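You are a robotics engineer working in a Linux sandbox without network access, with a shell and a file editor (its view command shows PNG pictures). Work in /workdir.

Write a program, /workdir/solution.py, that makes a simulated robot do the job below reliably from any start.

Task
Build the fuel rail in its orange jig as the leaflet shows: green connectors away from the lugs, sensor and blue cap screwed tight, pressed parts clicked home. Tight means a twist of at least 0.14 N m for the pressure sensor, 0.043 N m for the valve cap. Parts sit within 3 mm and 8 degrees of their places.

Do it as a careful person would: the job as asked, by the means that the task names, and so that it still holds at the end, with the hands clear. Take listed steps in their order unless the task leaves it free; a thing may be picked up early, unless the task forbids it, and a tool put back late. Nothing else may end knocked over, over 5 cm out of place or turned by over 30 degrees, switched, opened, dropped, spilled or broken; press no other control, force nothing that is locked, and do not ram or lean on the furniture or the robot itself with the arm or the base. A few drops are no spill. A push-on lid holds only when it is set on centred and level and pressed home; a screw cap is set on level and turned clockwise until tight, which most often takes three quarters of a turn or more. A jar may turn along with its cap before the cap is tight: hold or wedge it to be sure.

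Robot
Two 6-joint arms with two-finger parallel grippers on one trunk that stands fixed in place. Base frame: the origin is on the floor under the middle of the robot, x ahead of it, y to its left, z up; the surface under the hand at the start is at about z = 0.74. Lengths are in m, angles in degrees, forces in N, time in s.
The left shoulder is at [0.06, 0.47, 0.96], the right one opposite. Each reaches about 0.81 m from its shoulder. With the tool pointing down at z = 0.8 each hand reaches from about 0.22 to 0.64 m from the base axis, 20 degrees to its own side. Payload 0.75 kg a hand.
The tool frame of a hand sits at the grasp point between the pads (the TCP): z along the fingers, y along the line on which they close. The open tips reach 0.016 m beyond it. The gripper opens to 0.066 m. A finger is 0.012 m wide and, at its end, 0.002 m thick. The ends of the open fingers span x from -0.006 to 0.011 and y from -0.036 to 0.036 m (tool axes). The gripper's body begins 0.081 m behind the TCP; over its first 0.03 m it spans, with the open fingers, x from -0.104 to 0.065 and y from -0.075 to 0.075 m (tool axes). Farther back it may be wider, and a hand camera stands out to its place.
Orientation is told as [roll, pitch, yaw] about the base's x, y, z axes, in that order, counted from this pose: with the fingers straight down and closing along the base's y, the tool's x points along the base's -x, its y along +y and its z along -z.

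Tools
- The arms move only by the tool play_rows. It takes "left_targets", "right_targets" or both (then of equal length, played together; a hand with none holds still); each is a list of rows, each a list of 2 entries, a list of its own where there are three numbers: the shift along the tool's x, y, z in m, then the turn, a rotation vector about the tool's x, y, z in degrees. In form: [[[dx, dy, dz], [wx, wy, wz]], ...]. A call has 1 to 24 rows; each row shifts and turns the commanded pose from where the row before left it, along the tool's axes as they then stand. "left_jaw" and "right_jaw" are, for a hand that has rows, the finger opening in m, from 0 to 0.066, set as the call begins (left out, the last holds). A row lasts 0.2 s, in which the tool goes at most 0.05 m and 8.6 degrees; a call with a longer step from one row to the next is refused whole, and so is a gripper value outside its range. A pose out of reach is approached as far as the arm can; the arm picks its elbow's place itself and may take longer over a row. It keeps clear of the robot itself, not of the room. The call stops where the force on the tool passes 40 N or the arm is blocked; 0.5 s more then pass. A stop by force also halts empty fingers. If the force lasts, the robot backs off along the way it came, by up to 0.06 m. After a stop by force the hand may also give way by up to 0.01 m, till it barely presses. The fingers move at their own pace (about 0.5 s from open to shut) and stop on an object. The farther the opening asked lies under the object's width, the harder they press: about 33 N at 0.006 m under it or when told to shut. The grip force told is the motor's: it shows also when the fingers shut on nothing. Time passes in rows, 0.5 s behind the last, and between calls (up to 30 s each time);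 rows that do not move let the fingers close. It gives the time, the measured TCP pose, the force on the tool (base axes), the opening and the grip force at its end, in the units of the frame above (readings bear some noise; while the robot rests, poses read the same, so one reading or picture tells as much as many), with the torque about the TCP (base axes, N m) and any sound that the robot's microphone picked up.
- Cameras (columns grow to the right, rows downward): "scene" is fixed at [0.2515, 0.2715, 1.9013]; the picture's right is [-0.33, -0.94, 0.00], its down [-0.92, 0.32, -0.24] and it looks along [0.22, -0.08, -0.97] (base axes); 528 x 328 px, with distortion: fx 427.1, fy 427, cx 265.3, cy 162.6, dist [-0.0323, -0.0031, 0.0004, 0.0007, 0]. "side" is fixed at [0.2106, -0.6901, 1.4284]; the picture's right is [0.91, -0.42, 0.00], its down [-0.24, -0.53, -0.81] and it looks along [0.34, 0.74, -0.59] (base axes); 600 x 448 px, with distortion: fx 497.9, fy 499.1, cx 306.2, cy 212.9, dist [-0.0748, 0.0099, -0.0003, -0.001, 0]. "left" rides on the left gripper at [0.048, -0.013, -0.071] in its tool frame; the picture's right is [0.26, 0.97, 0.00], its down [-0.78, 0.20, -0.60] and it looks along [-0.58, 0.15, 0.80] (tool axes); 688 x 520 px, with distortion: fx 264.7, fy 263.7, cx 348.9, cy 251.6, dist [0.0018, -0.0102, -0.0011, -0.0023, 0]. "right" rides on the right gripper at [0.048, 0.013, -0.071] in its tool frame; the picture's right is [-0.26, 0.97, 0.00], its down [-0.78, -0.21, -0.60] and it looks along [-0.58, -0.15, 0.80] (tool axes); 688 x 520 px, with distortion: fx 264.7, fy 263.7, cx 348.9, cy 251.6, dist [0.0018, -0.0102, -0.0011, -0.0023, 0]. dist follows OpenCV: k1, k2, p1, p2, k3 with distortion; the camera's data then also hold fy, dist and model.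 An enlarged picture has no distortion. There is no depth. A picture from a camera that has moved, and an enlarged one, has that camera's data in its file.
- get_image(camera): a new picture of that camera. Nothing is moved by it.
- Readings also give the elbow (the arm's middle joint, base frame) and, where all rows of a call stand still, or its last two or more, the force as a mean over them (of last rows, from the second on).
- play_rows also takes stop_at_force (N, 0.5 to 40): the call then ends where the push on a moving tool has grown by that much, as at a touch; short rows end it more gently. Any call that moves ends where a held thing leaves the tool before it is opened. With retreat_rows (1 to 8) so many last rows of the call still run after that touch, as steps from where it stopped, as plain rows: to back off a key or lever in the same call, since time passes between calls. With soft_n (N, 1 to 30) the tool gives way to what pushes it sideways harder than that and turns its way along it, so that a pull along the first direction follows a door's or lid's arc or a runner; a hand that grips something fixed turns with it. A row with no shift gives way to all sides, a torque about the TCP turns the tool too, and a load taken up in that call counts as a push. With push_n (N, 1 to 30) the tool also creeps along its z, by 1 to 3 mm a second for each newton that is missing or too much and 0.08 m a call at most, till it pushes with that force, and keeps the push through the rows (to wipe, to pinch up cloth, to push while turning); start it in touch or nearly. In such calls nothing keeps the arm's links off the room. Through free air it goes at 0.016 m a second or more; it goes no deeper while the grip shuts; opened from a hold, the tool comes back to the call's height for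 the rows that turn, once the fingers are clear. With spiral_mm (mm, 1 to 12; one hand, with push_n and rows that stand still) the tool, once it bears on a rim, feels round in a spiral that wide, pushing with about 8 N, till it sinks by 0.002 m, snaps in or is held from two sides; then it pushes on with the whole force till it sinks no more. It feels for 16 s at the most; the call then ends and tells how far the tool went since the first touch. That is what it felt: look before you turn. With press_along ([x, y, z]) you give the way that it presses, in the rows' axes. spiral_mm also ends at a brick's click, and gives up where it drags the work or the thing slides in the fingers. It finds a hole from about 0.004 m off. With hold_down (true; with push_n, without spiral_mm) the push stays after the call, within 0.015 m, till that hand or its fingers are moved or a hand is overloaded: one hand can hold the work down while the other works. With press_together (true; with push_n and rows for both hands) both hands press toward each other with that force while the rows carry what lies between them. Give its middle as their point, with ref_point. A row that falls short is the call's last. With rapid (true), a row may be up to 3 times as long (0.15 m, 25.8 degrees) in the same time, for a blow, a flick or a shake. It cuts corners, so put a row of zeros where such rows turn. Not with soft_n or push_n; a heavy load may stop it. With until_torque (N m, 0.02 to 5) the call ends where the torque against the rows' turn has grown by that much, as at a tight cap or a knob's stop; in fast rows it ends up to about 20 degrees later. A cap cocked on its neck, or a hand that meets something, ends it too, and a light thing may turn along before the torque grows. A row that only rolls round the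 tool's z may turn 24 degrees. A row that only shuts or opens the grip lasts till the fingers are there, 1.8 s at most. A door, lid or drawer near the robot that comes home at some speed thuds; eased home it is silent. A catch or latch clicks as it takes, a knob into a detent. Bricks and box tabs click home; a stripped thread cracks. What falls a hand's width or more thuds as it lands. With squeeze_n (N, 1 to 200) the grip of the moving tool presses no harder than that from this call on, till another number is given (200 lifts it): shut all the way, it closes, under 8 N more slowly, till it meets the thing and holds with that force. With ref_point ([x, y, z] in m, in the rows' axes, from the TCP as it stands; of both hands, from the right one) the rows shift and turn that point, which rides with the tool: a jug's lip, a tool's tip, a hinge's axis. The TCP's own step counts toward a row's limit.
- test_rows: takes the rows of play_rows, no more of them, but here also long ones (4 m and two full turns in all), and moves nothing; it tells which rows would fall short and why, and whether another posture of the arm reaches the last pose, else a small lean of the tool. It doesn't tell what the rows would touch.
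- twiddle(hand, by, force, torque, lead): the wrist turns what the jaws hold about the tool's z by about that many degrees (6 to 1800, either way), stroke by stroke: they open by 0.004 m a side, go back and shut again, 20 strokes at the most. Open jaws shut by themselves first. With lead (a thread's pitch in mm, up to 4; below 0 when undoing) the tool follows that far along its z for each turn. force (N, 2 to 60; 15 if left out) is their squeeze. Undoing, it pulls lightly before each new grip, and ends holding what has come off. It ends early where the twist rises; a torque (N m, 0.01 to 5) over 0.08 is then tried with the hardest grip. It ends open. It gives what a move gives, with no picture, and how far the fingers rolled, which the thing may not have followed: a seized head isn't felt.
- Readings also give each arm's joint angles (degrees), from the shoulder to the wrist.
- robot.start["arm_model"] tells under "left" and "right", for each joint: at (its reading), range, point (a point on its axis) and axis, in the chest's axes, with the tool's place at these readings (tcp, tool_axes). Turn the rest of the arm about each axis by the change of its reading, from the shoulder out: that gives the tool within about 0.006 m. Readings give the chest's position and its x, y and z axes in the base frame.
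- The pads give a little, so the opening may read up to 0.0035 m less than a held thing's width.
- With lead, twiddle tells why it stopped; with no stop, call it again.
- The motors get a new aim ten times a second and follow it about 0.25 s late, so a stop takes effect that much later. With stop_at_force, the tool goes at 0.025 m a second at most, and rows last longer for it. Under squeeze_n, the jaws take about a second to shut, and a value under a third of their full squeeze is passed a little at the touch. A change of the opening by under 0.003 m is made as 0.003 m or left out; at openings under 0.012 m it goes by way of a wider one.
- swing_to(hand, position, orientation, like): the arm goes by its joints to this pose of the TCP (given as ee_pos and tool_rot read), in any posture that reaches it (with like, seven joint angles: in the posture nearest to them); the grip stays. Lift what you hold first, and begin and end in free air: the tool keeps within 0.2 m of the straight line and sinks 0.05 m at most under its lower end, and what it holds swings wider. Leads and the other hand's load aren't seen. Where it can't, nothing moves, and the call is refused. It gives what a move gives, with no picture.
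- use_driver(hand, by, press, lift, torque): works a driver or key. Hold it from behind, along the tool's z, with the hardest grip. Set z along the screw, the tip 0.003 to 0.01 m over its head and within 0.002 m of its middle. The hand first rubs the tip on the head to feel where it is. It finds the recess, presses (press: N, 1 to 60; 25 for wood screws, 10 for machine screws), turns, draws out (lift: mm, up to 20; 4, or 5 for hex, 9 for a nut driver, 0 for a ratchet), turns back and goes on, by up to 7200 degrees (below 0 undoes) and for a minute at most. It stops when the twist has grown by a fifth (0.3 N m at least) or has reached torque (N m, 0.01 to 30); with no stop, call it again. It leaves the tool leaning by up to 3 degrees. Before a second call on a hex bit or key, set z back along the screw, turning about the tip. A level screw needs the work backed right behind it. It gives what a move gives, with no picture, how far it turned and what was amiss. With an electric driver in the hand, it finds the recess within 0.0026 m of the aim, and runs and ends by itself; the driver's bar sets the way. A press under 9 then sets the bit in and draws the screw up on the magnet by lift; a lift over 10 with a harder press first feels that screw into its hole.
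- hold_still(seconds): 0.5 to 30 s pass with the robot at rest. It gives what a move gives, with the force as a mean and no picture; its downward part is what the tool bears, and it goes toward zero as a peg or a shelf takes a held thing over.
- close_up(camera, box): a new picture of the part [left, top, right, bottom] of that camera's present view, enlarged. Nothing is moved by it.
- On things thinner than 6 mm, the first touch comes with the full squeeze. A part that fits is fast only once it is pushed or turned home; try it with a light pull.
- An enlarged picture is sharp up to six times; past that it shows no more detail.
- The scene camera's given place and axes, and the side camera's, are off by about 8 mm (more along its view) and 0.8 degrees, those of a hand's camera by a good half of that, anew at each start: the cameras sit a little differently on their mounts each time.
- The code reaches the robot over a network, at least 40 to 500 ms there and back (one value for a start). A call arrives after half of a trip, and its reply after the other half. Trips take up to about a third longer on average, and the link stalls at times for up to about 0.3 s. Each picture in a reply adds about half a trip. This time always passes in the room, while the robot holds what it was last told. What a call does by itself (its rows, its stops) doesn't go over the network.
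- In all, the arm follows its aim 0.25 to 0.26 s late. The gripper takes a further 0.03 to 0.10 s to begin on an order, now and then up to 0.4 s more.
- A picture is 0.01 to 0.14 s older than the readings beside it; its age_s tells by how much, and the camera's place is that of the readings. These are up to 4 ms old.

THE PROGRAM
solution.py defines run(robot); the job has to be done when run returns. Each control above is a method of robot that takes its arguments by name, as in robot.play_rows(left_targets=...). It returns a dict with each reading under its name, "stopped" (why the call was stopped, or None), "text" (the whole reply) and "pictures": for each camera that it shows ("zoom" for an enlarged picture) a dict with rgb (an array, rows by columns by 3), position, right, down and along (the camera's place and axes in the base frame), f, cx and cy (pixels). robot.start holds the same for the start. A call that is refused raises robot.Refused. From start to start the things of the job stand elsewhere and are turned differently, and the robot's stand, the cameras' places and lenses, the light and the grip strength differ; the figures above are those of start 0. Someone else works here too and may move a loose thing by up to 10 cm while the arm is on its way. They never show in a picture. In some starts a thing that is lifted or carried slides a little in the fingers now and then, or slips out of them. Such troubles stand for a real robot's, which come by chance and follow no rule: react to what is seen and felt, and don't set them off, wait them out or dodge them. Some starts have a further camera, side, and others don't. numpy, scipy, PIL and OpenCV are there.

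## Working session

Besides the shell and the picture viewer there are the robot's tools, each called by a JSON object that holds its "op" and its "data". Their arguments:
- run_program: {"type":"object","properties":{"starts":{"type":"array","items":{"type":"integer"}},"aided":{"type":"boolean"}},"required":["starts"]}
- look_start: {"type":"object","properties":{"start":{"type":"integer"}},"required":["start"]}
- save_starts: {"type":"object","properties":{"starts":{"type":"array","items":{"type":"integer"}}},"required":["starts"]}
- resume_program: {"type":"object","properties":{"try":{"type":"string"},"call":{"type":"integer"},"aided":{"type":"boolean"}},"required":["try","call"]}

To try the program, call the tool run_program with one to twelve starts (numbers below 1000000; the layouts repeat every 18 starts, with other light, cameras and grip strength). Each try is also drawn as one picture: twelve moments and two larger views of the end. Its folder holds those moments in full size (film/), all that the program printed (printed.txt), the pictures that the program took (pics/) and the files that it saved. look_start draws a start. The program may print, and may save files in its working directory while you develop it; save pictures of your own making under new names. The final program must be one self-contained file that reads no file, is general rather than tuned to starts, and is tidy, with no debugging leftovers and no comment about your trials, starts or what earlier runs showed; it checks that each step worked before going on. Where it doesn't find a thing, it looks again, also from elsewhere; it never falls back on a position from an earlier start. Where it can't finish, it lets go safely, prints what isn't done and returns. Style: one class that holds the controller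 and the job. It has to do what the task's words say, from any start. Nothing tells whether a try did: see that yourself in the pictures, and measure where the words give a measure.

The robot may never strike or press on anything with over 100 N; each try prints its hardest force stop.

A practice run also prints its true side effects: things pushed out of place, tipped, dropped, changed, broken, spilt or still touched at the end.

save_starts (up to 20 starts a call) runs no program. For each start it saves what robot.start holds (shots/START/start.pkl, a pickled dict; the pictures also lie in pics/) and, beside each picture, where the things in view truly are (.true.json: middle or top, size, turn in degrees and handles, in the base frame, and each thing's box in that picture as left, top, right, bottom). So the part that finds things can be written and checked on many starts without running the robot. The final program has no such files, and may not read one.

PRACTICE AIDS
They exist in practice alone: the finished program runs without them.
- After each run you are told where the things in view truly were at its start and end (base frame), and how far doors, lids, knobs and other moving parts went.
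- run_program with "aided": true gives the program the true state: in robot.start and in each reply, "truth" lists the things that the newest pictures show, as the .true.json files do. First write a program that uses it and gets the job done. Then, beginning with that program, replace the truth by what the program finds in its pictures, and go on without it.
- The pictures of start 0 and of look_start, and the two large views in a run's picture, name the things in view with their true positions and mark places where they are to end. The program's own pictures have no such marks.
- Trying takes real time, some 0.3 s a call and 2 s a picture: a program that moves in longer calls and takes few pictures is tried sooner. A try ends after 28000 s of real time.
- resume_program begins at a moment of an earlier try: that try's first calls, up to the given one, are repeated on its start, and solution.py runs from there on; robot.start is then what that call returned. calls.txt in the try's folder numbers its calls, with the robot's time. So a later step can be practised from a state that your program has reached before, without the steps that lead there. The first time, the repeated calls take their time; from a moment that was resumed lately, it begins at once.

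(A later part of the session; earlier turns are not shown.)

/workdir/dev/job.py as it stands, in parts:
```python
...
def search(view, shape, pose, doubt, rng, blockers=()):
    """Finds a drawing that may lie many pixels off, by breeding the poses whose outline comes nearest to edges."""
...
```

```bash
cd /workdir; cat src/b_shapes.py
```

```text
# ---------------------------------------------------------------- drawings

METAL, PALE, BLACK, ORANGE, RED, AMBER, YELLOW, BRASS, GREEN, BLUE = range(10)
BACKDROP = -1


def solid(corners, paint, step=3.0, foot=False):
    """A convex piece. Each crease sample holds: point, tangent, and for both faces normal, way in and paint."""
    corners = np.array(corners, float)
    hull = ConvexHull(corners)
    normals, middles = hull.equations[:, :3], corners[hull.simplices].mean(1)
    creases = []
    for a, neighbours in enumerate(hull.neighbors):
        for k, b in enumerate(neighbours):
            start, end = corners[np.delete(hull.simplices[a], k)]
            on_floor = max(start[2], end[2]) < corners[:, 2].min() + 1e-6
            if b < a or normals[a] @ normals[b] > 0.999 or (on_floor and not foot):
                continue
            count, tangent = round(np.linalg.norm(end - start) / step), unit(end - start)
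            ways = [unit(way - tangent * (way @ tangent)) for way in middles[[a, b]] - start]
            creases += [np.r_[start + (i + 0.5) / count * (end - start), tangent, normals[a], normals[b],
                              ways[0], ways[1], paint, paint] for i in range(count)]
    planes = np.unique(hull.equations.round(6), axis=0)
    return Record(creases=creases, bands=[], cones=[], planes=[planes], hulls=[corners])


def turned(profile, x=0.0, y=0.0, step=2.0, opaque=True):
    """A round piece from its profile of (radius, height[, paint from here on]), drawn up the outside."""
    knots = np.array([knot[:2] for knot in profile], float)
    paints = []
    for knot in profile:
        paints.append(knot[2] if len(knot) > 2 else paints[-1])
    ways = unit(np.diff(knots, axis=0))
    creases, bands, cones, hulls = [], [], [], []
    for k in range(1, len(knots) - 1):
        (radius, z), before, after = knots[k], ways[k - 1], ways[k]
        count = max(10, int(2 * np.pi * radius / step))
        for angle in (np.arange(count) + 0.37 * k) * 2 * np.pi / count:
            c, s = np.cos(angle), np.sin(angle)
            flat = np.array([(before[1], -before[0]), (after[1], -after[0]), -before, after])
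            creases.append(np.r_[x + radius * c, y + radius * s, z, -s, c, 0,
                                 (flat[:, [0, 0, 1]] * [c, s, 1]).ravel(), paints[k - 1], paints[k]])
    around = np.arange(12) * np.pi / 6
    for low, high, way, paint in zip(knots, knots[1:], ways, paints):
        count = int(np.linalg.norm(high - low) / step * 1.5 + 0.3) if way[1] > 0.3 else 0
        bands += [np.r_[x, y, low + (i + 0.5) / count * (high - low), way, paint] for i in range(count)]
        cones.append(np.r_[x, y, low, high - low])
        if way[1] > 0.3:
            rims = [np.c_[x + r * np.cos(around), y + r * np.sin(around), np.full(12, z)]
                    for r, z in np.linspace(low, high, 2 + int(abs(high - low)[0] / 1.5))]
            hulls += [np.vstack(pair) for pair in zip(rims, rims[1:])]
    return Record(creases=creases, bands=bands, cones=cones * opaque, planes=[], hulls=hulls * opaque)


def bulk(corners):
    """A piece that is only in the way; its edges aren't looked for."""
    return Record(creases=[], bands=[], cones=[], planes=[], hulls=[np.array(corners, float)])


def block(x0, x1, y0, y1, z0, z1, chamfer=0.0):
    corners = []
    for x, dx in ((x0, chamfer), (x1, -chamfer)):
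        for y, dy in ((y0, chamfer), (y1, -chamfer)):
            corners += [(u, v, z) for u, v in ((x + dx, y), (x, y + dy)) for z in (z0, z1 - chamfer)]
            corners.append((x + dx, y + dy, z1))
    return np.unique(corners, axis=0)


def plate(x, y, half_x, half_y, radius, z0, z1):
    return [(x + sx * (half_x - radius + radius * np.cos(a)), y + sy * (half_y - radius + radius * np.sin(a)), z)
            for sx in (1, -1) for sy in (1, -1) for a in np.arange(4) * np.pi / 6 for z in (z0, z1)]


def hexagon(x, y, flats, z0, z1, phase=0.0):
    return [(x + flats / 3 ** 0.5 * np.cos(a), y + flats / 3 ** 0.5 * np.sin(a), z)
            for a in np.arange(6) * np.pi / 3 + phase for z in (z0, z1)]


def drawing(*pieces):
    """Pieces joined to one drawing."""
    def stack(name, width):
        return np.array([row for piece in pieces for row in getattr(piece, name)]).reshape(-1, width)

    planes = [group for piece in pieces for group in piece.planes]
    hulls = [hull for piece in pieces for hull in piece.hulls]
    corners = np.vstack(hulls)
    middle = (corners.min(0) + corners.max(0)) / 2
    return Record(creases=stack('creases', 20), bands=stack('bands', 7), cones=stack('cones', 6),
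                  planes=np.vstack(planes + [np.zeros((0, 4))]), firsts=np.cumsum([0] + list(map(len, planes)))[:-1],
                  hulls=hulls, corners=corners, skin=np.vstack([corners, stack('creases', 20)[::4, :3]]), middle=middle,
                  radius=np.linalg.norm(corners - middle, axis=1).max())


def distance_from(hulls, points):
    """About how far points lie outside a set of convex hulls."""
    return np.min([(points @ planes[:, :3].T + planes[:, 3]).max(-1)
                   for planes in (np.unique(ConvexHull(hull).equations.round(4), axis=0) for hull in hulls)], axis=0)


def hidden(shape, points, eye):
    """Which points the drawing hides from the eye."""
    sight, covered = eye - points, np.zeros(len(points), bool)
    if len(shape.planes):
        slope = sight @ shape.planes[:, :3].T
        entering = slope < -1e-9
        crossing = -(points @ shape.planes[:, :3].T + shape.planes[:, 3]) / np.where(abs(slope) < 1e-9, 1e-9, slope)
        enter = np.maximum.reduceat(np.where(entering, crossing, 0), shape.firsts, 1)
        leave = np.minimum.reduceat(np.where(entering, 1, crossing), shape.firsts, 1)
        covered |= (np.maximum(enter, 0) < np.minimum(leave, 1)).any(1)
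    if len(shape.cones):
        x, y, r, z, dr, dz = shape.cones.T
        climb = np.where(abs(sight[:, 2:]) < 1e-4, 1e-4, sight[:, 2:])
        t0, dt = (z - points[:, 2:]) / climb, dz / climb
        ax, ay = points[:, :1] + t0 * sight[:, :1] - x, points[:, 1:2] + t0 * sight[:, 1:2] - y
        bx, by = dt * sight[:, :1], dt * sight[:, 1:2]
        a, b = bx * bx + by * by - dr * dr + 1e-12, ax * bx + ay * by - r * dr
        square = b * b - a * (ax * ax + ay * ay - r * r)
        for sign in (1, -1):
            s = (sign * np.sqrt(np.maximum(square, 0)) - b) / a
            covered |= ((square > 0) & (s >= 0) & (s <= 1) & (t0 + s * dt > 0) & (t0 + s * dt < 1)).any(1)
    return covered


def outline(shape, eye):
    """The edges facing the eye, as rows of point, tangent, way across, outward way, paint before and after."""
    c = shape.creases
    sight = unit(eye - c[:, :3])
    first, second = (c[:, 6:9] * sight).sum(1) > 0.02, (c[:, 9:12] * sight).sum(1) > 0.02
    across = c[:, 15:18] * second[:, None] - c[:, 12:15] * first[:, None]
    across[second & ~first] *= -1
    rows = [np.c_[c[:, :6], across, unit(c[:, 6:9] + c[:, 9:12]), np.where(first, c[:, 18], c[:, 19]),
                  np.where(first & second, c[:, 19], BACKDROP)][first | second]]
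    x, y, r, z, dr, dz, paint = shape.bands.T
    grazing = (r - dr / dz * (z - eye[2])) / np.maximum(np.hypot(eye[0] - x, eye[1] - y), 1e-6)
    for sign in (1, -1):
        angle = np.arctan2(eye[1] - y, eye[0] - x) + sign * np.arccos(np.clip(grazing, -1, 1))
        cos, sin = np.cos(angle), np.sin(angle)
        normal = np.c_[dz * cos, dz * sin, -dr]
        rows.append(np.c_[x + r * cos, y + r * sin, z, dr * cos, dr * sin, dz, normal, normal,
                          paint, np.full(len(x), BACKDROP)][abs(grazing) < 0.97])
    return np.vstack(rows)


# ---------------------------------------------------------------- the things of the job

RAIL_SEAT = shift(z=26.0)
HOLDER_X, HOLDER_Y, HOLDER_TOP = 290.0, 65.0, 20.0
HOLDER_HOLES = [(side * HOLDER_X, HOLDER_Y + (k - 1.5) * 58, radius)
                for side, radii in ((-1, [7.1] * 4), (1, [6.6, 6.2, 5.5, 5.5])) for k, radius in enumerate(radii)]
CUPS, LUG_HOLE = (-139.5, -46.5, 46.5, 139.5), 26.0
ORANGE_BLOCKS = [(-18, 18, -22, 22)] + [box for s in (1, -1) for box in (
    (93 * s - 14, 93 * s + 14, -12, 41), (165 * s - 18, 165 * s + 18, -22, 22))]


def fixture_drawing():
    """The jig and the two strips of holes beside it."""
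    pieces = [solid(plate(0, 9, 215, 49, 6, 0, 8), PALE, 8)]
    pieces += [solid(block(*box, 8, 26, 2.7), ORANGE, 5, foot=True) for box in ORANGE_BLOCKS]
    for s in (1, -1):
        cheek = ((12.5, 26), (22, 26), (22, 39), (15.5, 39), (12.5, 34.2))
        pieces += [solid([(165 * s + x, side * y, z) for x in (-12, 12) for y, z in cheek], ORANGE, 4)
                   for side in (1, -1)]
        stop = ((190.5, 8), (200, 8), (200, 39), (193.5, 39), (190.5, 34.2))
        pieces.append(solid([(s * x, y, z) for y in (-14, 14) for x, z in stop], ORANGE, 4, foot=True))
        pieces.append(solid(plate(s * HOLDER_X, HOLDER_Y, 26, 122, 7, 0, 6), PALE, 9))
        pieces.append(solid(plate(s * HOLDER_X, HOLDER_Y, 15, 102.6, 1.5, 6, HOLDER_TOP), PALE, 9))
        pieces += [bulk(hexagon(206.5 * s, 9 + y, 10, 8, 13)) for y in (-40, 40)]
        pieces += [bulk(hexagon(s * HOLDER_X + x, HOLDER_Y + y, 10, 6, 11)) for x in (-17, 17) for y in (-112, 112)]
    pieces += [turned([(r + 1, HOLDER_TOP, PALE), (r, HOLDER_TOP), (r - 0.1, HOLDER_TOP - 1)], x, y, opaque=False)
               for x, y, r in HOLDER_HOLES]
    return drawing(*pieces)


def rail_drawing():
    def boss(x, radius, top, mouth, bore):
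        return turned([(radius + 1, 18, METAL), (radius, 18), (radius, top - 0.6), (radius - 0.6, top),
                       (mouth, top), (bore, top - mouth + bore), (bore, 18)], x, step=2.5)

    pieces = [solid(block(-190, 190, -12, 12, 0, 18, 2.8), METAL, 5)]
    pieces += [boss(x, 10.1, 32, 8.5, 6.9) for x in CUPS] + [boss(0, 11, 28, 7.4, 6.1), boss(93, 9.4, 28, 7.2, 5.8)]
    for x in (-93, 93):
        pieces.append(solid(plate(x, 22, 12, 17, 3, 0, 10), METAL))
        pieces.append(turned([(7.2, 10, METAL), (6.2, 10), (5.2, 9), (5.2, 8)], x, LUG_HOLE, opaque=False))
    pieces.append(turned([(4, 18, METAL), (4, 41.2), (5.2, 42.4), (4, 43.6), (4, 56.5), (3, 58), (0, 58)], 179))
    pieces.append(solid(hexagon(-93, 0, 13, 18, 27, 30 * DEG), BRASS, foot=True))
    pieces.append(turned([(3.9, 27, BRASS), (3.9, 35.2), (3.1, 36), (0, 36)], -93))
    return drawing(*pieces)


def injector_drawing():
    """O-ring end at the origin, connector towards -y."""
    half = block(-8, 8, -6.05, 6.05, 0, 11.05, 1.85)
    connector = carried(shift(z=34.3) @ turn('x', 114.3 * DEG) @ shift(z=16.5), np.vstack([half, -half]))
    body = [(0, 0, METAL), (5.2, 0), (6.6, 1.8), (6.6, 3.6, BLUE), (6.6, 5.6, METAL), (6.6, 11, BLACK), (8.35, 11),
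            (8.35, 45), (7.8, 45, METAL), (7.8, 55), (4.7, 55), (4.7, 77.1), (3.5, 78.3), (0, 78.3)]
    return drawing(turned(body), solid(connector, GREEN, 2, foot=True))


def sensor_drawing():
    top = [(8.5, 20.2, BRASS), (8.5, 21.6), (10.85, 21.6), (10.85, 25.7), (9.05, 27.5), (8.3, 27.5, BLACK), (8.3, 44),
           (7.3, 45), (0, 45)]
    return drawing(turned([(0, 0, BRASS), (4.55, 0), (5.55, 1.9), (5.55, 9.8)]), turned(top),
                   solid(hexagon(0, 0, 24, 10.7, 19.3) + hexagon(0, 0, 22.2, 9.8, 20.2), BRASS, 2, foot=True))


def cap_drawing(radius, height, bore, paint):
    return drawing(turned([(bore, 3, paint), (bore, 0.4), (radius, 0.4), (radius, height - 1), (radius - 1, height),
                           (0, height)], step=1.5))


FIXTURE = fixture_drawing()
DRAWINGS = {
    'rail': rail_drawing(),
    'injector': injector_drawing(),
    'sensor': sensor_drawing(),
    'ring': drawing(turned([(5.2, 1.5, AMBER), (5.2, 0.5), (10.5, 0.5), (10.5, 9.5), (10, 10), (6.2, 10), (5.2, 9),
                            (5.2, 1.5)], step=1.5)),
    'nozzle cap': cap_drawing(7.4, 18, 5.2, YELLOW),
    'inlet cap': cap_drawing(7.45, 18, 5.0, RED),
    'valve cap': cap_drawing(7.15, 16, 4.6, BLUE),
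    'bush': drawing(turned([(0, 0, BLACK), (3.9, 0), (4.9, 1.2), (4.9, 8), (8.9, 8), (8.9, 21.4), (8.2, 22.1),
                            (5.05, 22.1, METAL), (3.1, 22.1, BLACK), (0, 22.1)], step=1.5)),
    'damper': drawing(turned([(0, 0.2, METAL), (4.6, 0.2), (5.5, 1.4), (5.5, 10), (9.1, 10), (16, 14, PALE),
                              (16, 27.2, METAL), (12, 32.1, PALE), (0, 32.1)])),
}

# What gives a part away: a paint, where on the part it is, its least area, and the (tilt, spin) degrees it rests in.
ANY_WAY = ((0, 0), (90, 0), (180, 0))
MARKS = {
    'rail': (BRASS, (-93, 0, 27), 30, ((0, 0),)),
    'injector': (GREEN, (0, -17, 26), 60, ((80, 0), (94, 0), (80, 180), (94, 180), (88, -40), (88, -140))),
    'sensor': (BRASS, (0, 0, 15), 120, ((88, 0), (100, 0), (88, 30), (100, 30), (55, 0), (0, 0), (180, 0))),
    'ring': (AMBER, (0, 0, 6), 90, ((0, 0), (90, 0))),
    'nozzle cap': (YELLOW, (0, 0, 9), 80, ANY_WAY),
    'inlet cap': (RED, (0, 0, 9), 80, ANY_WAY),
    'valve cap': (BLUE, (0, 0, 8), 70, ANY_WAY),
    'bush': (BLACK, (0, 0, 13), 110, ANY_WAY),
    'damper': (METAL, (0, 0, 19), 150, (*ANY_WAY, (51, 0), (129, 0))),
}

# Sections of a finger in the tool frame: z, x from, x to, inner face beyond half the opening, thickness.
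FINGER = np.array([(15.8, -1.5, 8.5, 0.1, 1.6), (-24.6, -15.7, 16.4, 3.9, 15.6), (-45, -27, 28, 5, 23),
                   (-66, -31, 31, 5, 23)])
TIP, PAD_X = FINGER[0, 0], 3.5
HAND_BLOCKS = [(-42, 42, -75, 75, -125, -72), (-104, -30, -26, 26, -135, -81), (30, 66, -28, 28, -95, -62),
               (-36, 36, -36, 36, -235, -120)]


def finger_corners(side, opening, sections=FINGER):
    return np.array([(x, side * (opening / 2 + inner + depth), z) for z, x0, x1, inner, thickness in sections
                     for x in (x0, x1) for depth in (0, thickness)])


def fingertip_drawing(opening):
    """The front part of both fingers, with the window in their inner faces."""
    pieces = []
    for side in (1, -1):
        pieces.append(solid(finger_corners(side, opening, FINGER[:2]), BLACK, 1.0))
        apex = np.array([3.0, side * (opening / 2 + 2.1), -5.7])
        window = []
        for x in (6.8, -6.1):
            way = np.array([x, side * (opening / 2 + 3.85), -24.6]) - apex
            window += [np.r_[apex + t * way, unit(way), 0, -side, 0, 0, -side, 0, -1, 0, 0, 1, 0, 0, BLACK, BLACK]
                       for t in np.linspace(0.05, 0.95, 18)]
        pieces.append(Record(creases=window, bands=[], cones=[], planes=[], hulls=[]))
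    return drawing(*pieces)


def skin(x0, x1, y0, y1, z0, z1, step):
    """Points on the faces of a box."""
    grid = np.stack(np.meshgrid(*[np.linspace(a, b, int(np.ceil((b - a) / step)) + 1)
                                  for a, b in ((x0, x1), (y0, y1), (z0, z1))]), -1).reshape(-1, 3)
    return grid[((grid == (x0, y0, z0)) | (grid == (x1, y1, z1))).any(1)]


def finger_skin():
    """Points on the finger at +y of a shut hand."""
    layers = []
    for z in np.r_[np.arange(TIP, -10, -2.5), np.arange(-12, -67, -6)]:
        x0, x1, inner, thickness = [np.interp(-z, -FINGER[:, 0], column) for column in FINGER.T[1:]]
        layers.append(skin(x0, x1, inner, inner + thickness, z, z, 4 if z > -10 else 8))
    return np.vstack(layers)


FINGER_SKIN = finger_skin()
HAND_SKIN = np.vstack([skin(*box, 16) for box in HAND_BLOCKS])


def fingers(opening):
    return np.vstack([(FINGER_SKIN + [0, opening / 2, 0]) * [1, side, 1] for side in (1, -1)])


def hand_hulls(opening):
    return [block(*box) for box in HAND_BLOCKS] + [finger_corners(side, opening, FINGER[k:k + 2])
                                                   for side in (1, -1) for k in range(len(FINGER) - 1)]


# Where a part may be gripped: the height on its axis, its width there, the end that is held, and the drawback.
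TOP, FOOT = 0, 1
HOLDS = {
    'rail': ((26, 22, TOP, 0),),
    'injector': ((50.5, 15.6, TOP, 0), (12.5, 16.7, FOOT, 0), (61, 9.4, TOP, 3)),
    'sensor': ((35, 16.6, TOP, 0), (15, 27.7, FOOT, 0), (2, 11.1, FOOT, 0.5)),
    'ring': ((6.3, 21, TOP, 0),),
    'nozzle cap': ((10, 14.8, TOP, 0), (16, 14.8, TOP, 1), (2, 14.8, FOOT, 1)),
    'inlet cap': ((10, 14.9, TOP, 0), (16, 14.9, TOP, 1), (2, 14.9, FOOT, 1)),
    'valve cap': ((9, 14.3, TOP, 0), (14.5, 14.3, TOP, 1), (1.5, 14.3, FOOT, 1)),
    'bush': ((16.5, 17.8, TOP, 0), (20.3, 17.8, TOP, 1), (-0.3, 9.8, FOOT, 0), (5.5, 9.8, FOOT, 0)),
    'damper': ((21, 32, TOP, 0), (3, 11, FOOT, 0)),
}
# How deep in the hand the held spot lies, how much wider than the part the fingers come down, and the drawback.
BITES = ((11.3, 9, 0), (13.8, 5.5, 1))


@cache
def grasps_of(kind):
    """Every way to hold a part that keeps the fingers off the rest of it; the poses are the part's in the tool frame."""
    shape, rows = DRAWINGS[kind], []
    near = [hull for hull in shape.hulls if abs(hull[:, 0]).min() < 40 or np.ptp(hull[:, 0]) > 80]
    leans = np.arange(-50, 51, 5) if kind == 'rail' else np.r_[-170:181:10, -135, -125, -55, -45, -35, 35, 45, 55, 125, 135]
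    for (height, width, end, drawback), (depth, gap, shallow) in product(HOLDS[kind], BITES):
        points = np.vstack([fingers(width + 2), fingers(width + gap)])
        points = points[points[:, 2] > -30]
        for lean in leans * DEG:
            poses = shift(PAD_X, 0, depth) @ turn('y', lean) @ turn('x', np.pi) @ SPINS @ shift(z=-height)
            tried = poses if kind in ('rail', 'injector') else poses[:1]
            free = distance_from(near, (points - tried[:, None, :3, 3]) @ tried[:, :3, :3]).min(1) > 0.2
            rows += [(pose, (width, width + gap), width, width + gap, end, lean, drawback + shallow)
                     for pose in poses[np.broadcast_to(free, len(poses))]]
    names = ('poses', 'spans', 'widths', 'openings', 'ends', 'leans', 'drawbacks')
    return Record(**dict(zip(names, map(np.array, zip(*rows)))))
```

```bash
cd /workdir; cat runs/045_start9/log.txt | uniq | head -90; cat dev/common.py; cat dev/full.py
```

```text
#504 t=0 cpu=1 STEP bush [93. 26.]
#504 t=0 cpu=8   cant [-0.3  0.1  0.9] 20.0
#504 t=0 cpu=8 SHOVE bush [286.1 208.7   9.8] room inf
#507 t=1022 cpu=13   follow bush f0507_43.jpg merit 0.78 [ 0.1 -0.4  0.7] [-2.2 -2.8 -2.1]
#513 t=1033 cpu=13 LOST bush
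#513 t=1033 cpu=13 survey [317.65 202.58   0.  ] 73.76017805117361
#519 t=1038 cpu=14 views 4
#519 t=1038 cpu=15 surveyed; missing [] rss 234 120
#519 t=1038 cpu=15 shoved (array([293.3, 213.1,   9.5]), 'room inf')
#519 t=1038 cpu=15 SHOVE bush [293.3 213.1   9.5] room inf
#521 t=1049 cpu=22   follow bush f0521_44.jpg merit 0.79 [-0.1 -0.9  0.8] [-1.4 -3.7  1.1]
#527 t=1060 cpu=22 LOST bush
#527 t=1060 cpu=22 survey [322.66 197.76   0.  ] 73.76017805117361
#533 t=1065 cpu=22 views 4
#533 t=1065 cpu=23 surveyed; missing [] rss 234 120
#533 t=1065 cpu=23 shoved (array([306.5, 200.6,   9.5]), 'room 10.3')
#533 t=1065 cpu=23 take bush [306.5 200.6   9.5] tilt 95
#535 t=1069 cpu=23   follow bush f0535_45.jpg merit 0.77 [ 0.5 -1.3  0.9] [-1.3 -4.7 -2.7]
#538 t=1076 cpu=23   follow bush f0538_46.jpg merit 0.78 [0.3 0.9 0.3] [-0.5 -0.1  0.1]
#541 t=1082 cpu=23   close_on right w 17.8 end 0 lean 70 open 15.8 [-0.7  2.3] q [ 20.  62.  52.   3.  32. 115.]
   #542 play_rows: stopped in row 3 (right hand): the held thing left the tool; the commanded pose is now the measured one
#545 t=1087 cpu=23 LOST bush
#545 t=1087 cpu=23 survey [319.09 198.87   0.  ] 73.76017805117361
#551 t=1091 cpu=23 views 4
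#551 t=1091 cpu=24 surveyed; missing [] rss 234 129
#551 t=1091 cpu=24 SHOVE bush [311.8 283.4  10.2] room inf
#551 t=1091 cpu=25 shoved (array([311.8, 283.4,  10.2]), 'room inf')
#551 t=1091 cpu=25 SHOVE bush [311.8 283.4  10.2] room inf
#551 t=1091 cpu=25 shoved (array([311.8, 283.4,  10.2]), 'room inf')
#551 t=1091 cpu=26 SHOVE bush [311.8 283.4  10.2] room inf
#551 t=1091 cpu=26 shoved (array([311.8, 283.4,  10.2]), 'room inf')
#551 t=1091 cpu=26 take bush [311.8 283.4  10.2] tilt 93
#551 t=1091 cpu=26 SHOVE bush [311.8 283.4  10.2] room inf
#551 t=1091 cpu=27 shoved (array([311.8, 283.4,  10.2]), 'room inf')
#551 t=1091 cpu=27 SHOVE bush [311.8 283.4  10.2] room inf
#551 t=1091 cpu=27 shoved (array([311.8, 283.4,  10.2]), 'room inf')
#551 t=1091 cpu=27 SHOVE bush [311.8 283.4  10.2] room inf
#551 t=1091 cpu=28 shoved (array([311.8, 283.4,  10.2]), 'room inf')
#551 t=1091 cpu=28 take bush [311.8 283.4  10.2] tilt 93
#551 t=1091 cpu=28 SHOVE bush [311.8 283.4  10.2] room inf
#551 t=1091 cpu=29 shoved (array([311.8, 283.4,  10.2]), 'room inf')
#551 t=1091 cpu=29 SHOVE bush [311.8 283.4  10.2] room inf
#551 t=1091 cpu=29 shoved (array([311.8, 283.4,  10.2]), 'room inf')
#551 t=1091 cpu=29 SHOVE bush [311.8 283.4  10.2] room inf
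#551 t=1091 cpu=30 shoved (array([311.8, 283.4,  10.2]), 'room inf')
#551 t=1091 cpu=30 take bush [311.8 283.4  10.2] tilt 93
#551 t=1091 cpu=30 SHOVE bush [311.8 283.4  10.2] room inf
#551 t=1091 cpu=30 shoved (array([311.8, 283.4,  10.2]), 'room inf')
#551 t=1091 cpu=30 SHOVE bush [311.8 283.4  10.2] room inf
#551 t=1091 cpu=31 shoved (array([311.8, 283.4,  10.2]), 'room inf')
#551 t=1091 cpu=31 SHOVE bush [311.8 283.4  10.2] room inf
#551 t=1091 cpu=32 shoved (array([311.8, 283.4,  10.2]), 'room inf')
#551 t=1091 cpu=32 take bush [311.8 283.4  10.2] tilt 93
#551 t=1091 cpu=32 SHOVE bush [311.8 283.4  10.2] room inf
#551 t=1091 cpu=32 shoved (array([311.8, 283.4,  10.2]), 'room inf')
#551 t=1091 cpu=32 SHOVE bush [311.8 283.4  10.2] room inf
#551 t=1091 cpu=33 shoved (array([311.8, 283.4,  10.2]), 'room inf')
#551 t=1091 cpu=33 SHOVE bush [311.8 283.4  10.2] room inf
#551 t=1091 cpu=33 shoved (array([311.8, 283.4,  10.2]), 'room inf')
#551 t=1091 cpu=33 take bush [311.8 283.4  10.2] tilt 93
#551 t=1091 cpu=33 SHOVE bush [311.8 283.4  10.2] room inf
#551 t=1091 cpu=34 shoved (array([311.8, 283.4,  10.2]), 'room inf')
#551 t=1091 cpu=34 SHOVE bush [311.8 283.4  10.2] room inf
#551 t=1091 cpu=34 shoved (array([311.8, 283.4,  10.2]), 'room inf')
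#551 t=1091 cpu=34 SHOVE bush [311.8 283.4  10.2] room inf
#551 t=1091 cpu=35 shoved (array([311.8, 283.4,  10.2]), 'room inf')
#551 t=1091 cpu=35 take bush [311.8 283.4  10.2] tilt 93
#551 t=1091 cpu=35 SHOVE bush [311.8 283.4  10.2] room inf
#551 t=1091 cpu=36 shoved (array([311.8, 283.4,  10.2]), 'room inf')
#551 t=1091 cpu=36 SHOVE bush [311.8 283.4  10.2] room inf
#551 t=1091 cpu=36 shoved (array([311.8, 283.4,  10.2]), 'room inf')
#551 t=1091 cpu=36 SHOVE bush [311.8 283.4  10.2] room inf
#551 t=1091 cpu=37 shoved (array([311.8, 283.4,  10.2]), 'room inf')
#551 t=1091 cpu=37 take bush [311.8 283.4  10.2] tilt 93
#551 t=1091 cpu=37 SHOVE bush [311.8 283.4  10.2] room inf
#551 t=1091 cpu=37 shoved (array([311.8, 283.4,  10.2]), 'room inf')
#551 t=1091 cpu=37 SHOVE bush [311.8 283.4  10.2] room inf
#551 t=1091 cpu=38 shoved (array([311.8, 283.4,  10.2]), 'room inf')
#551 t=1091 cpu=38 SHOVE bush [311.8 283.4  10.2] room inf
#551 t=1091 cpu=38 shoved (array([311.8, 283.4,  10.2]), 'room inf')
#551 t=1091 cpu=38 take bush [311.8 283.4  10.2] tilt 93
#551 t=1091 cpu=38 SHOVE bush [311.8 283.4  10.2] room inf
#551 t=1091 cpu=39 shoved (array([311.8, 283.4,  10.2]), 'room inf')
#551 t=1091 cpu=39 SHOVE bush [311.8 283.4  10.2] room inf
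#551 t=1091 cpu=39 shoved (array([311.8, 283.4,  10.2]), 'room inf')
#551 t=1091 cpu=39 SHOVE bush [311.8 283.4  10.2] room inf
#551 t=1091 cpu=40 shoved (array([311.8, 283.4,  10.2]), 'room inf')
#551 t=1091 cpu=40 take bush [311.8 283.4  10.2] tilt 93
#551 t=1091 cpu=40 SHOVE bush [311.8 283.4  10.2] room inf
#551 t=1091 cpu=41 shoved (array([311.8, 283.4,  10.2]), 'room inf')


import resource, fcntl, select, ctypes


def r1(v):
    return np.round(v, 1)


class X(Dev):
    shots = 0
    trail = []
    stop_after = None

    def follow(self, view, shape, pose, doubt, blockers):
        fit = super().follow(view, shape, pose, doubt, blockers)
        pose = np.reshape(pose, (-1, 4, 4))[0]
        d = difference(pose, fit.pose)
        self.shots += 1
        name = 'f%04d_%d.jpg' % (self.robot.n, self.shots)
        overlay(view, [(shape, fit.pose)], name)
        kind = next((k for k, s in DRAWINGS.items() if s is shape), 'jig')
        self.say('  follow', kind, name, 'merit %.2f' % fit.merit, r1(carried(fit.pose, shape.middle) - carried(pose, shape.middle)), r1(pose[:3, :3] @ d[3:] / DEG))
        return fit

    def sight_jig(self, view, doubt=None):
        return FuelRailJob.sight_jig(self, view, doubt)

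    def survey(self, around=None, reach=2000.0):
        self.say('survey', around, reach)
        lock = None
        while lock is None and around is None:
            for k in range(3):
                f = open('/tmp/survey%d.lock' % k, 'w')
                try:
                    fcntl.flock(f, fcntl.LOCK_EX | fcntl.LOCK_NB)
                    lock = f
                    break
                except OSError:
                    f.close()
            else:
                select.select([], [], [], 2)
        super().survey(around, reach)
        ctypes.CDLL('libc.so.6').malloc_trim(0)
        if lock:
            lock.close()
        if around is None and not self.steps[0].done:
            self.checkpoint('survey')

    def scan(self, around=None, reach=2000.0):
        views = super().scan(around, reach)
        self.say('views', len(views))
        return views

    def take(self, part, fitting):
        self.say('take', part.kind, r1(part.pose[:3, 3]), 'tilt %.0f' % (slant(part.pose) / DEG))
        return super().take(part, fitting)

    def close_on(self, arm, part, grasp, pose):
        r = super().close_on(arm, part, grasp, pose)
        g = grasps_of(part.kind)
        self.say('  close_on', arm.name, 'w %.1f end %d lean %.0f' % (g.widths[grasp], g.ends[grasp], g.leans[grasp] / DEG), 'open %.1f' % arm.opening, 'FAILED' if r is None else r1((r - g.poses[grasp])[[0, 2], 3]), 'q', (arm.q / DEG).round())
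        return r

    def put_down(self, arm, fitting):
        part = arm.held
        r = super().put_down(arm, fitting)
        self.say('put down', r, None if part.pose is None else r1(part.pose[:3, 3]))
        return r

    def hand_over(self, giver, meeting):
        self.say('meeting cost %.1f fitting %.1f' % (meeting.cost, meeting.fitting))
        super().hand_over(giver, meeting)
        self.say('handed', [a.held is not None for a in self.arms], [round(a.opening, 1) for a in self.arms])

    def set_aside(self, part):
        self.say('SET ASIDE', part.kind)
        super().set_aside(part)

    def shove(self, part):
        self.say('SHOVE', part.kind, r1(part.pose[:3, 3]), 'room %.1f' % self.room_at(part))
        super().shove(part)
        self.say('shoved', None if part.pose is None else (r1(part.pose[:3, 3]), 'room %.1f' % self.room_at(part)))

    def relieve(self, arm):
        super().relieve(arm)
        self.say('  relieved', (arm.q / DEG).round(1), 'load %.2f' % shoulder_load(arm.q, 4.0))

    def look_at(self, part):
        before = [self.covered(part, self.pose(a) @ a.camera) for a in self.arms]
        arm = super().look_at(part)
        self.say('  look_at', part.kind, arm.name, 'covered', np.round(before, 2), '-> %.2f' % self.covered(part, self.pose(arm) @ arm.camera))
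        return arm

    def look_for(self, part):
        self.say('LOST', part.kind)
        super().look_for(part)

    def bear(self, arm, goal, point, force):
        if not self.trail:
            self.trail.append('at %s' % r1(self.miss(arm, goal, point)))
        super().bear(arm, goal, point, force)
        self.trail.append('%d:%.1f' % (force, self.miss(arm, goal, point)[2]))

    def push(self, arm, goal, point, depth, most):
        self.trail = []
        h = super().push(arm, goal, point, depth, most)
        self.say('  push', arm.name, ' '.join(self.trail), 'CLICK' if self.clicked else 'no click', r1(self.miss(arm, goal, point)), 'open %.1f' % arm.opening, 'q', (arm.q / DEG).round())
        return h

    def plan_cant(self, step):
        s = super().plan_cant(step)
        if s is not None:
            self.say('  cant', r1(s[:3, 2]), r1(slant(s) / DEG))
        return s

    def tucked(self, arm, shoulder):
        p = super().tucked(arm, shoulder)
        q = None if p is None else self.joints(arm, p)[0]
        self.say('  tuck from', (arm.q / DEG).round(1), 'load %.2f' % shoulder_load(arm.q, 4.0), 'to', None if p is None else ((q / DEG).round(), 'load %.2f roll %.0f' % (shoulder_load(q, 4.0), slant(p @ arm.held.in_hand) / DEG), r1(p[:3, 3])))
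        return p

    def stroke(self, arm, pose, start, end, push=0.0):
        t = super().stroke(arm, pose, start, end, push)
        self.trail.append('%.2f' % t)
        self.last_stroke = r1((self.pose(arm) @ arm.held.in_hand - pose)[:3, 3])
        return t

    def screw(self, arm, step, seat, height):
        self.trail = []
        self.say('  range', r1(np.array(self.spin_range(arm, seat)) / DEG))
        ok = super().screw(arm, step, seat, height)
        self.say('  screw', ok, ' '.join(self.trail), self.last_stroke)
        return ok

    def inspect(self, arm, step):
        o = super().inspect(arm, step)
        self.say('  inspect', None if o is None else (r1(o[:3]), r1(o[3:] / DEG)))
        return o

    def perform(self, step):
        if step.done:
            return True
        self.say('STEP', step.kind, step.seat[:2, 3])
        ok = super().perform(step)
        self.checkpoint('%s %s' % (step.kind, 'DONE' if ok else 'FAILED'))
        return ok and step.kind != self.stop_after

    def drive(self, arm, path, exact=False):
        q0 = arm.q.copy()
        ok = super().drive(arm, path, exact)
        with open('drives.pkl', 'ab') as f:
            pickle.dump((arm.side, arm.held.weight if arm.held else 0, ok, exact, q0, np.array(path[-3:]), arm.bias.copy(), arm.q.copy(), self.robot.n), f)
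        return ok


def resumed(robot, path, stop_after=None):
    job = X.restore(robot, path)
    job.stop_after = stop_after
    job.get_ready = lambda: True
    for arm in job.arms:
        job.read(arm)
    return job


def trial(robot):
    X(robot).run()
```

```bash
cd /workdir; grep -h "close_on" runs/039_*/log.txt runs/043_*/log.txt runs/04[0-2]_*/log.txt 2>/dev/null | python3 -c "
import sys,re,numpy as np
m=[]
for l in sys.stdin:
    g=re.search(r'open ([\d.]+) \[\s*(-?[\d.]+)\s+(-?[\d.]+)\s*\] q \[(.*)\]',l)
    if g: m.append((float(g[2]),float(g[3]),float(g[4].split()[1])))
    else: print(l.strip())
m=np.array(m); print(len(m), m.mean(0), m.std(0)); print(np.percentile(m[:,1],[1,5,25,50,75,95,99])); print(np.percentile(abs(m[:,0]),[50,75,95,99]))
print(m[np.argsort(-m[:,1])[:15]])
"; cat tmp/sim.py
```

```text
#211 t=404 cpu=65   close_on right w 11.0 end 1 lean -90 open 16.0 FAILED q [ 30.  55.  50.  -3.  60. 102.]
#692 t=1395 cpu=175   close_on left w 15.6 end 0 lean 0 open 24.1 FAILED q [ 27.  43.  84.  57.  86. -41.]
#118 t=272 cpu=44   close_on left w 16.7 end 1 lean -100 open 22.1 FAILED q [  50.   44.   71.   -9.   45. -101.]
#525 t=992 cpu=107   close_on right w 9.8 end 1 lean -80 open 19.0 FAILED q [-3. 49. 65. 11. 51. 23.]
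#690 t=1286 cpu=129   close_on left w 16.7 end 1 lean -100 open 26.0 FAILED q [ 72.  51.  57.  -9.  85. -18.]
#697 t=1294 cpu=129   close_on left w 16.7 end 1 lean -100 open 26.0 FAILED q [ 72.  51.  58. -10.  85. -18.]
#704 t=1302 cpu=130   close_on left w 16.7 end 1 lean -100 open 26.0 FAILED q [ 75.  48.  56. -10.  89. -20.]
#711 t=1312 cpu=131   close_on left w 16.7 end 1 lean -100 open 26.0 FAILED q [ 74.  49.  61. -10.  83. -19.]
#718 t=1321 cpu=131   close_on left w 16.7 end 1 lean -100 open 26.0 FAILED q [ 74.  50.  52. -10.  94. -20.]
#725 t=1330 cpu=132   close_on left w 16.7 end 1 lean -100 open 26.0 FAILED q [ 75.  51.  51. -11.  95. -19.]
#732 t=1340 cpu=133   close_on left w 16.7 end 1 lean -100 open 26.0 FAILED q [ 74.  50.  60. -10.  84. -20.]
#739 t=1349 cpu=133   close_on left w 16.7 end 1 lean -100 open 26.0 FAILED q [ 75.  49.  54. -10.  92. -19.]
#746 t=1358 cpu=134   close_on left w 16.7 end 1 lean -100 open 26.0 FAILED q [ 74.  49.  58. -11.  87. -19.]
#753 t=1367 cpu=135   close_on left w 16.7 end 1 lean -100 open 26.0 FAILED q [ 74.  50.  58. -10.  86. -20.]
#760 t=1376 cpu=135   close_on left w 16.7 end 1 lean -100 open 26.0 FAILED q [ 74.  48.  59. -11.  85. -19.]
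#767 t=1386 cpu=136   close_on left w 16.7 end 1 lean -100 open 26.0 FAILED q [ 75.  51.  50. -10.  95. -19.]
#904 t=1839 cpu=208   close_on left w 21.0 end 0 lean 0 open 30.0 FAILED q [ 4. 34. 93. -2. 54. 22.]
#663 t=1325 cpu=134   close_on left w 9.4 end 0 lean 80 open 15.0 FAILED q [  3.  54.  55.   1.  53. 118.]
349 [ 0.20573066  0.11747851 44.81375358] [ 1.0469064   1.1628975  11.66987329]
[-2.2   -1.66  -0.6    0.1    0.8    2.06   3.604]
[0.6   1.1   2.1   3.152]
[[ 3.4  5.4 42. ]
 [-1.8  3.8 60. ]
 [ 2.3  3.8 62. ]
 [-1.1  3.7 52. ]
 [ 0.3  3.5 52. ]
 [ 1.7  3.1 56. ]
 [ 1.8  2.7 57. ]
 [ 1.   2.6 52. ]
 [-0.1  2.6 54. ]
 [ 5.5  2.5 63. ]
 [-2.2  2.5 66. ]
 [-0.3  2.5 56. ]
 [-0.2  2.4 58. ]
 [-4.3  2.2 34. ]
 [ 0.1  2.2 61. ]]
"""Ideal-physics planner check: python3 tmp/sim.py [-v] seeds...  (seeds < 18: real layouts)"""
import sys; ARGS=sys.argv[1:]; sys.argv=['x']
exec(open('/workdir/tmp/bench.py').read())
VERBOSE='-v' in ARGS
REAL={}
def real(S):
    d,n0,n=survey_state(S); return d+'/state%04d.pkl'%n[-1]
class Sim(FuelRailJob):
    restore=classmethod(Dev.restore.__func__)
    def log(self,*a):
        self.events.append(' '.join(map(str,a)))
        if VERBOSE: print('   ',*a,flush=True)
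    def anchor(self,arm): pass
    def call(self,*a,**k): pass
    def send(self,arm,aims,**k): return True
    def drive(self,arm,path,exact=False):
        path=self.spared(arm,path)
        poses=np.array([self.pose(arm,q) for q in path])
        bad=[q for q in path if ((q<JOINT_LIMITS[0]-4*DEG)|(q>JOINT_LIMITS[1]+4*DEG)).any()]
        if bad: self.warn.append('limit %s %s'%(sys._getframe(1).f_code.co_name,(bad[0]/DEG).round()))
        room=self.headroom(poses,HAND_SKIN,1).min()
        if room<0: self.warn.append('hand hits %s %.0f %s'%(sys._getframe(1).f_code.co_name,room,self.events[-1:]))
        if sys._getframe(1).f_code.co_name=='travel':
            rooms=self.headroom(poses,self.riders(arm),1); room=rooms.min(); k=rooms.argmin()
            if room<0 and not (arm.held and arm.held.kind=='bush' and k>=len(poses)-2):
                pts=carried(poses[k],self.riders(arm)); j=(pts[:,2]-self.heights(pts,1)).argmin()
                self.warn.append('travel hits %.0f %s row %d/%d at %s rider %s'%(room,self.events[-1:],k,len(poses),r1(pts[j]),r1(self.riders(arm)[j])))
        arm.q=path[-1]; self.moves+=1
        return True
    def move(self,arm,goal,step=20.0,exact=False):
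        ok=super().move(arm,goal,step,exact)
        e=np.linalg.norm((self.pose(arm)-goal)[:3,3])
        if exact and e>2: self.warn.append('short %s %.0f'%(sys._getframe(1).f_code.co_name,e))
        return ok
    def grip(self,arm,opening,**k):
        arm.jaw=opening; arm.opening=opening if opening else self.width
    def picture(self,arm,*a,**k): return Record(pose=self.pose(arm)@arm.camera)
    def follow(self,view,shape,pose,doubt,blockers): return Record(pose=np.reshape(pose,(-1,4,4))[0],merit=0.8)
    def survey(self,*a): self.log('survey')
    def close_on(self,arm,part,grasp,pose):
        g=grasps_of(part.kind); self.width=g.widths[grasp]
        self.log('close',part.kind,arm.name,r1(pose[:3,3]),'w',g.widths[grasp],'end',g.ends[grasp],'lean',round(g.leans[grasp]/DEG))
        self.grips+=1
        return super().close_on(arm,part,grasp,pose)
    def push(self,arm,goal,point,depth,most):
        self.move(arm,goal,5,True); self.clicked=most>9; self.log('push',arm.name,(arm.q/DEG).round()); return 0.0
    def bear(self,*a): pass
    def look_for(self,part): self.log('look_for',part.kind,r1(part.pose[:3,3]),(self.arms[1].q/DEG).round())
    def shove(self,part):
        self.log('SHOVE',part.kind,r1(part.pose[:3,3])); self.warn.append('shove '+part.kind); super().shove(part)
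    def tucked(self,arm,shoulder):
        p=super().tucked(arm,shoulder); q=None if p is None else self.joints(arm,p)[0]
        self.log('tuck from',(arm.q/DEG).round(),'to',None if p is None else ((q/DEG).round(),'load %.2f roll %.0f'%(shoulder_load(q,4.0),slant(p@arm.held.in_hand)/DEG),r1(p[:3,3])))
        if p is None: self.warn.append('no tuck')
        return p
    def plan_cant(self,step):
        s=super().plan_cant(step)
        if s is not None: self.log('cant',r1(s[:3,2]),r1(slant(s)/DEG))
        return s
    def travel(self,arm,goal,exact=False,alone=True):
        ok=super().travel(arm,goal,exact,alone)
        e=np.linalg.norm((self.pose(arm)-goal)[:3,3])
        if e>4 and sys._getframe(1).f_code.co_name!='hand_over': self.warn.append('travel short %s %.0f'%(sys._getframe(1).f_code.co_name,e))
        return ok
    def screw(self,arm,step,seat,height):
        a,b=self.spin_range(arm,seat); self.log('range',round((a-b)/DEG))
        if a-b<85*DEG: self.warn.append('small range %d'%((a-b)/DEG))
        return True
    def inspect(self,arm,step):
        step.part.pose=step.seat; return np.zeros(5)
    def put_down(self,arm,fitting):
        part=arm.held; r=super().put_down(arm,fitting); self.log('put',r,None if part.pose is None else r1(part.pose[:3,3])); return r
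    def set_aside(self,part):
        self.log('ASIDE',part.kind,r1(part.pose[:3,3])); self.asides+=1; return super().set_aside(part)
    def perform(self,step):
        self.log('STEP',step.kind,step.seat[:2,3]); g=self.grips; ok=super().perform(step)
        if step.kind=='rail': self.rail_grips=sum(e.startswith('close rail') for e in self.events)
        return ok
def layout(seed):
    r=R(); r.start=pickle.load(open(os.path.dirname(real(0))+'/tape.pkl','rb'))[2]
    job=Sim.restore(r,real(seed%18))
    if not REAL:
        REAL.update(pickle.load(open('/workdir/tmp/real.pkl','rb')) if os.path.exists('/workdir/tmp/real.pkl') else {})
    if not REAL:
        for S in range(18):
            for p in offline(real(S)).parts:
                if p.pose is not None: REAL.setdefault(p.kind,[]).append(p.pose)
        pickle.dump(REAL,open('/workdir/tmp/real.pkl','wb'))
    rng=np.random.default_rng(seed)
    if seed==10: [p for p in job.parts if p.pose is None][0].pose=shift(-24,91,8.9)@turn('z',1.5)@turn('y',np.pi/2)
    if seed>=18:
        for p in job.parts: p.pose=None
        for p in job.parts:
            for _ in range(1000):
                pose=REAL[p.kind][rng.integers(len(REAL[p.kind]))].copy()
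                mid=carried(pose,p.drawing.middle); s=15 if p.kind=='rail' else 40
                yaw=rng.normal(0,0.08)+np.pi*(rng.random()<0.2) if p.kind=='rail' else rng.uniform(0,7)
                pose=shift(*(mid[:2]+rng.normal(0,s,2)))@turn('z',yaw)@shift(*-mid[:2])@pose
                pts=carried(pose,p.drawing.skin); low=pts[:,2].min()
                g=job.ground(carried(pose,p.drawing.middle)); pose=shift(z=g-low)@pose; pts=carried(pose,p.drawing.skin)
                if (job.heights(pts,3)<=g).all() and job.on_bench(pts,25).all() and min(np.linalg.norm(job.shoulder(a)[:2]-pose[:2,3]) for a in job.arms)<740:
                    p.pose=pose; break
    job.events,job.warn,job.moves,job.grips,job.asides,job.rail_grips=[],[],0,0,0,0
    job.get_ready=lambda: True
    for a in job.arms: a.held=None
    return job
if ARGS and ARGS[-1].isdigit():
  import io,contextlib
  for seed in [int(a) for a in ARGS if a.isdigit()]:
    job=layout(seed); t=time.process_time(); out=io.StringIO()
    with contextlib.redirect_stdout(sys.stdout if VERBOSE else out):
        try: job.run()
        except Exception: print(traceback.format_exc()[-700:])
    left=[s for s in job.steps if not s.done]
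    print(seed,'OK' if not left else 'FAIL at %s %s'%(left[0].kind,left[0].seat[:2,3]),'%.0fs'%(time.process_time()-t),'grips',job.grips,'rail',job.rail_grips,'asides',job.asides,job.warn[:4],out.getvalue() if 'Error' in out.getvalue() else '',flush=True)
```

```bash
cd /workdir; cat tmp/t1.py; cat dev/exp42.py; ls runs/045_start9 | head -30; cat dev/harness.py
```

```text
import sys; sys.path.insert(0,'/workdir/dev')
import os; os.chdir('/tmp')
src=open('/workdir/dev/job.py').read()+open('/workdir/dev/harness.py').read()+open('/workdir/dev/common.py').read()
exec(src)
class R: 
    n=0; clock=0; Refused=Exception
def offline(path, tape=None):
    r=R(); f=open(os.path.dirname(path)+'/tape.pkl','rb'); r.start=pickle.load(f)[2]
    job=X.restore(r,path); return job


def trial(robot):
    import glob
    d = os.path.basename(os.getcwd()).split('_')[1]
    n = {'start0': 437, 'start9': 504}[d]
    resumed(robot, '/workdir/runs/043_%s/state%04d.pkl' % (d, n), 'bush').run()
calls.txt
drives.pkl
f0507_43.jpg
f0521_44.jpg
f0535_45.jpg
f0538_46.jpg
film
film.png
log.txt
pics
printed.txt
solution.py
state0551.pkl
tape.pkl


# ---------------------------------------------------------------- development harness
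import pickle, time, os, traceback, sys
np.set_printoptions(precision=2, suppress=True, linewidth=200)
cv2.setNumThreads(1)
LOG = open('log.txt', 'a')


def note(*a):
    print(*a, file=LOG, flush=True)


class Tap:
    def __init__(self, robot):
        self.inner, self.start, self.Refused, self.n = robot, robot.start, robot.Refused, 0
        self.file = open('tape.pkl', 'wb')
        self.truth = robot.start.get('truth')
        self.clock = 0
        pickle.dump(('start', {}, robot.start), self.file)

    def __getattr__(self, name):
        def go(**k):
            r = getattr(self.inner, name)(**k)
            self.n += 1
            self.clock = r.get('clock', self.clock)
            self.truth = r.get('truth', self.truth)
            slim = dict(r)
            slim['pictures'] = {c: {**p, 'rgb': cv2.imencode('.png', p['rgb'], [cv2.IMWRITE_PNG_COMPRESSION, 1])[1]} for c, p in (r.get('pictures') or {}).items()}
            pickle.dump((name, k, slim), self.file)
            self.file.flush()
            odd = [l for l in r['text'].split('\n') if not l.startswith(('left', 'right', 'chest', 'clock', 'stops so far'))]
            if name != 'close_up' and odd:
                note('   #%d %s:' % (self.n, name), ' | '.join(odd)[:400])
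            return r
        return go


def overlay(view, things, name, gain=1.0):
    t = view.tones
    l = t[..., 0] + np.log(136)
    b = l - 2 * t[..., 2] / 3
    g = l + t[..., 2] / 3 - t[..., 1] / 2
    im = np.clip((np.exp(np.dstack([b, g, g + t[..., 1]])) - 8) * gain, 0, 255).astype(np.uint8).copy()
    cv2.drawContours(im, cv2.findContours(view.masked.copy(), cv2.RETR_LIST, cv2.CHAIN_APPROX_NONE)[0], -1, (255, 0, 255), 1)
    for shape, pose in things:
        rows = edges(view, shape, pose)
        if len(rows):
            px, across, _ = trace(view, rows, pose)
            for p, a in zip(px, across[:, ::-1] * [1.5, -1.5]):
                cv2.line(im, tuple(((p - a) * 16).astype(int)), tuple(((p + a) * 16).astype(int)), (255, 255, 0), 1, cv2.LINE_AA, 4)
    if name:
        cv2.imwrite(name, im)
    return im


class Dev(FuelRailJob):
    def __init__(self, robot):
        super().__init__(robot if type(robot).__name__ != 'Robot' else Tap(robot))

    def say(self, *a):
        note('#%d t=%.0f cpu=%.0f' % (self.robot.n, self.robot.clock, time.process_time()), *a)

    def checkpoint(self, tag=''):
        state = {k: v for k, v in self.__dict__.items() if k not in ('robot', 'maps', 'barred', 'reading', 'stop_after') and not callable(v)}
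        state['barred'] = cv2.imencode('.png', self.barred)[1]
        pickle.dump(state, open('state%04d.pkl' % self.robot.n, 'wb'))
        self.say('checkpoint', tag)

    @classmethod
    def restore(cls, robot, path):
        self = cls.__new__(cls)
        self.__dict__.update(pickle.load(open(path, 'rb')))
        self.robot, self.maps, self.reading = robot if type(robot).__name__ != 'Robot' else Tap(robot), {}, robot.start
        self.robot.n = int(path[-8:-4])
        self.barred = cv2.imdecode(self.barred, 0)
        for part in self.parts:
            part.drawing = DRAWINGS[part.kind]
            part.weight = WEIGHTS.get(part.kind, 0.2)
        self.fixed = [(FIXTURE, np.eye(4))]
        for arm in self.arms:
            arm.pinned = False
            arm.setbacks = getattr(arm, 'setbacks', [])
        old, self.steps, self.clicked = getattr(self, 'steps', []), leaflet(), False
        fitted = [p for p in self.parts if getattr(p, 'fitted', False)]
        for s, o in zip(self.steps, old):
            s.done, s.part = o.done, getattr(o, "part", None)
            if s.done and s.part is None:
                s.part = next(p for p in fitted if p.kind == s.kind and not any(t.part is p for t in self.steps))
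        return self

    def find_camera(self, arm):
        s = super().find_camera(arm)
        d = difference(arm.told_camera, arm.camera)
        self.say('camera', arm.name, '%.2f' % s, arm.camera[:3, 3] - arm.told_camera[:3, 3], d[3:] / DEG)
        return s

    def sight_jig(self, view, doubt=None):
        before = self.pose(view.arm, view.q) @ view.arm.camera
        ok = super().sight_jig(view, doubt)
        d = difference(before @ inverse(view.arm.camera), view.pose @ inverse(view.arm.camera))
        self.say('jig', view.arm.name, ok, d[:3], d[3:] / DEG)
        return ok


def run(robot):
    try:
        trial(robot)
    except Exception:
        note(traceback.format_exc())
        print('EXCEPTION', traceback.format_exc()[-300:])


def legacy(robot, S):
    """A job restored from the old survey checkpoints."""
    import glob
    job = Dev.restore(robot, sorted(glob.glob('/workdir/runs/013_start%d/state*.pkl' % S))[-1])
    views, _ = pickle.load(open('/workdir/runs/013_start%d/survey.pkl' % S, 'rb'))
    for v in views:
        v.tones = v.tones.astype(np.float32)
    job.map_clutter(views)
    job.parts = [Record(kind=k, drawing=DRAWINGS[k], pose=p, last=None, weight=WEIGHTS.get(k, 0.2), fitted=False)
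                 for k, p in pickle.load(open('/workdir/tmp/parts%d.pkl' % S, 'rb'))]
    return job
```

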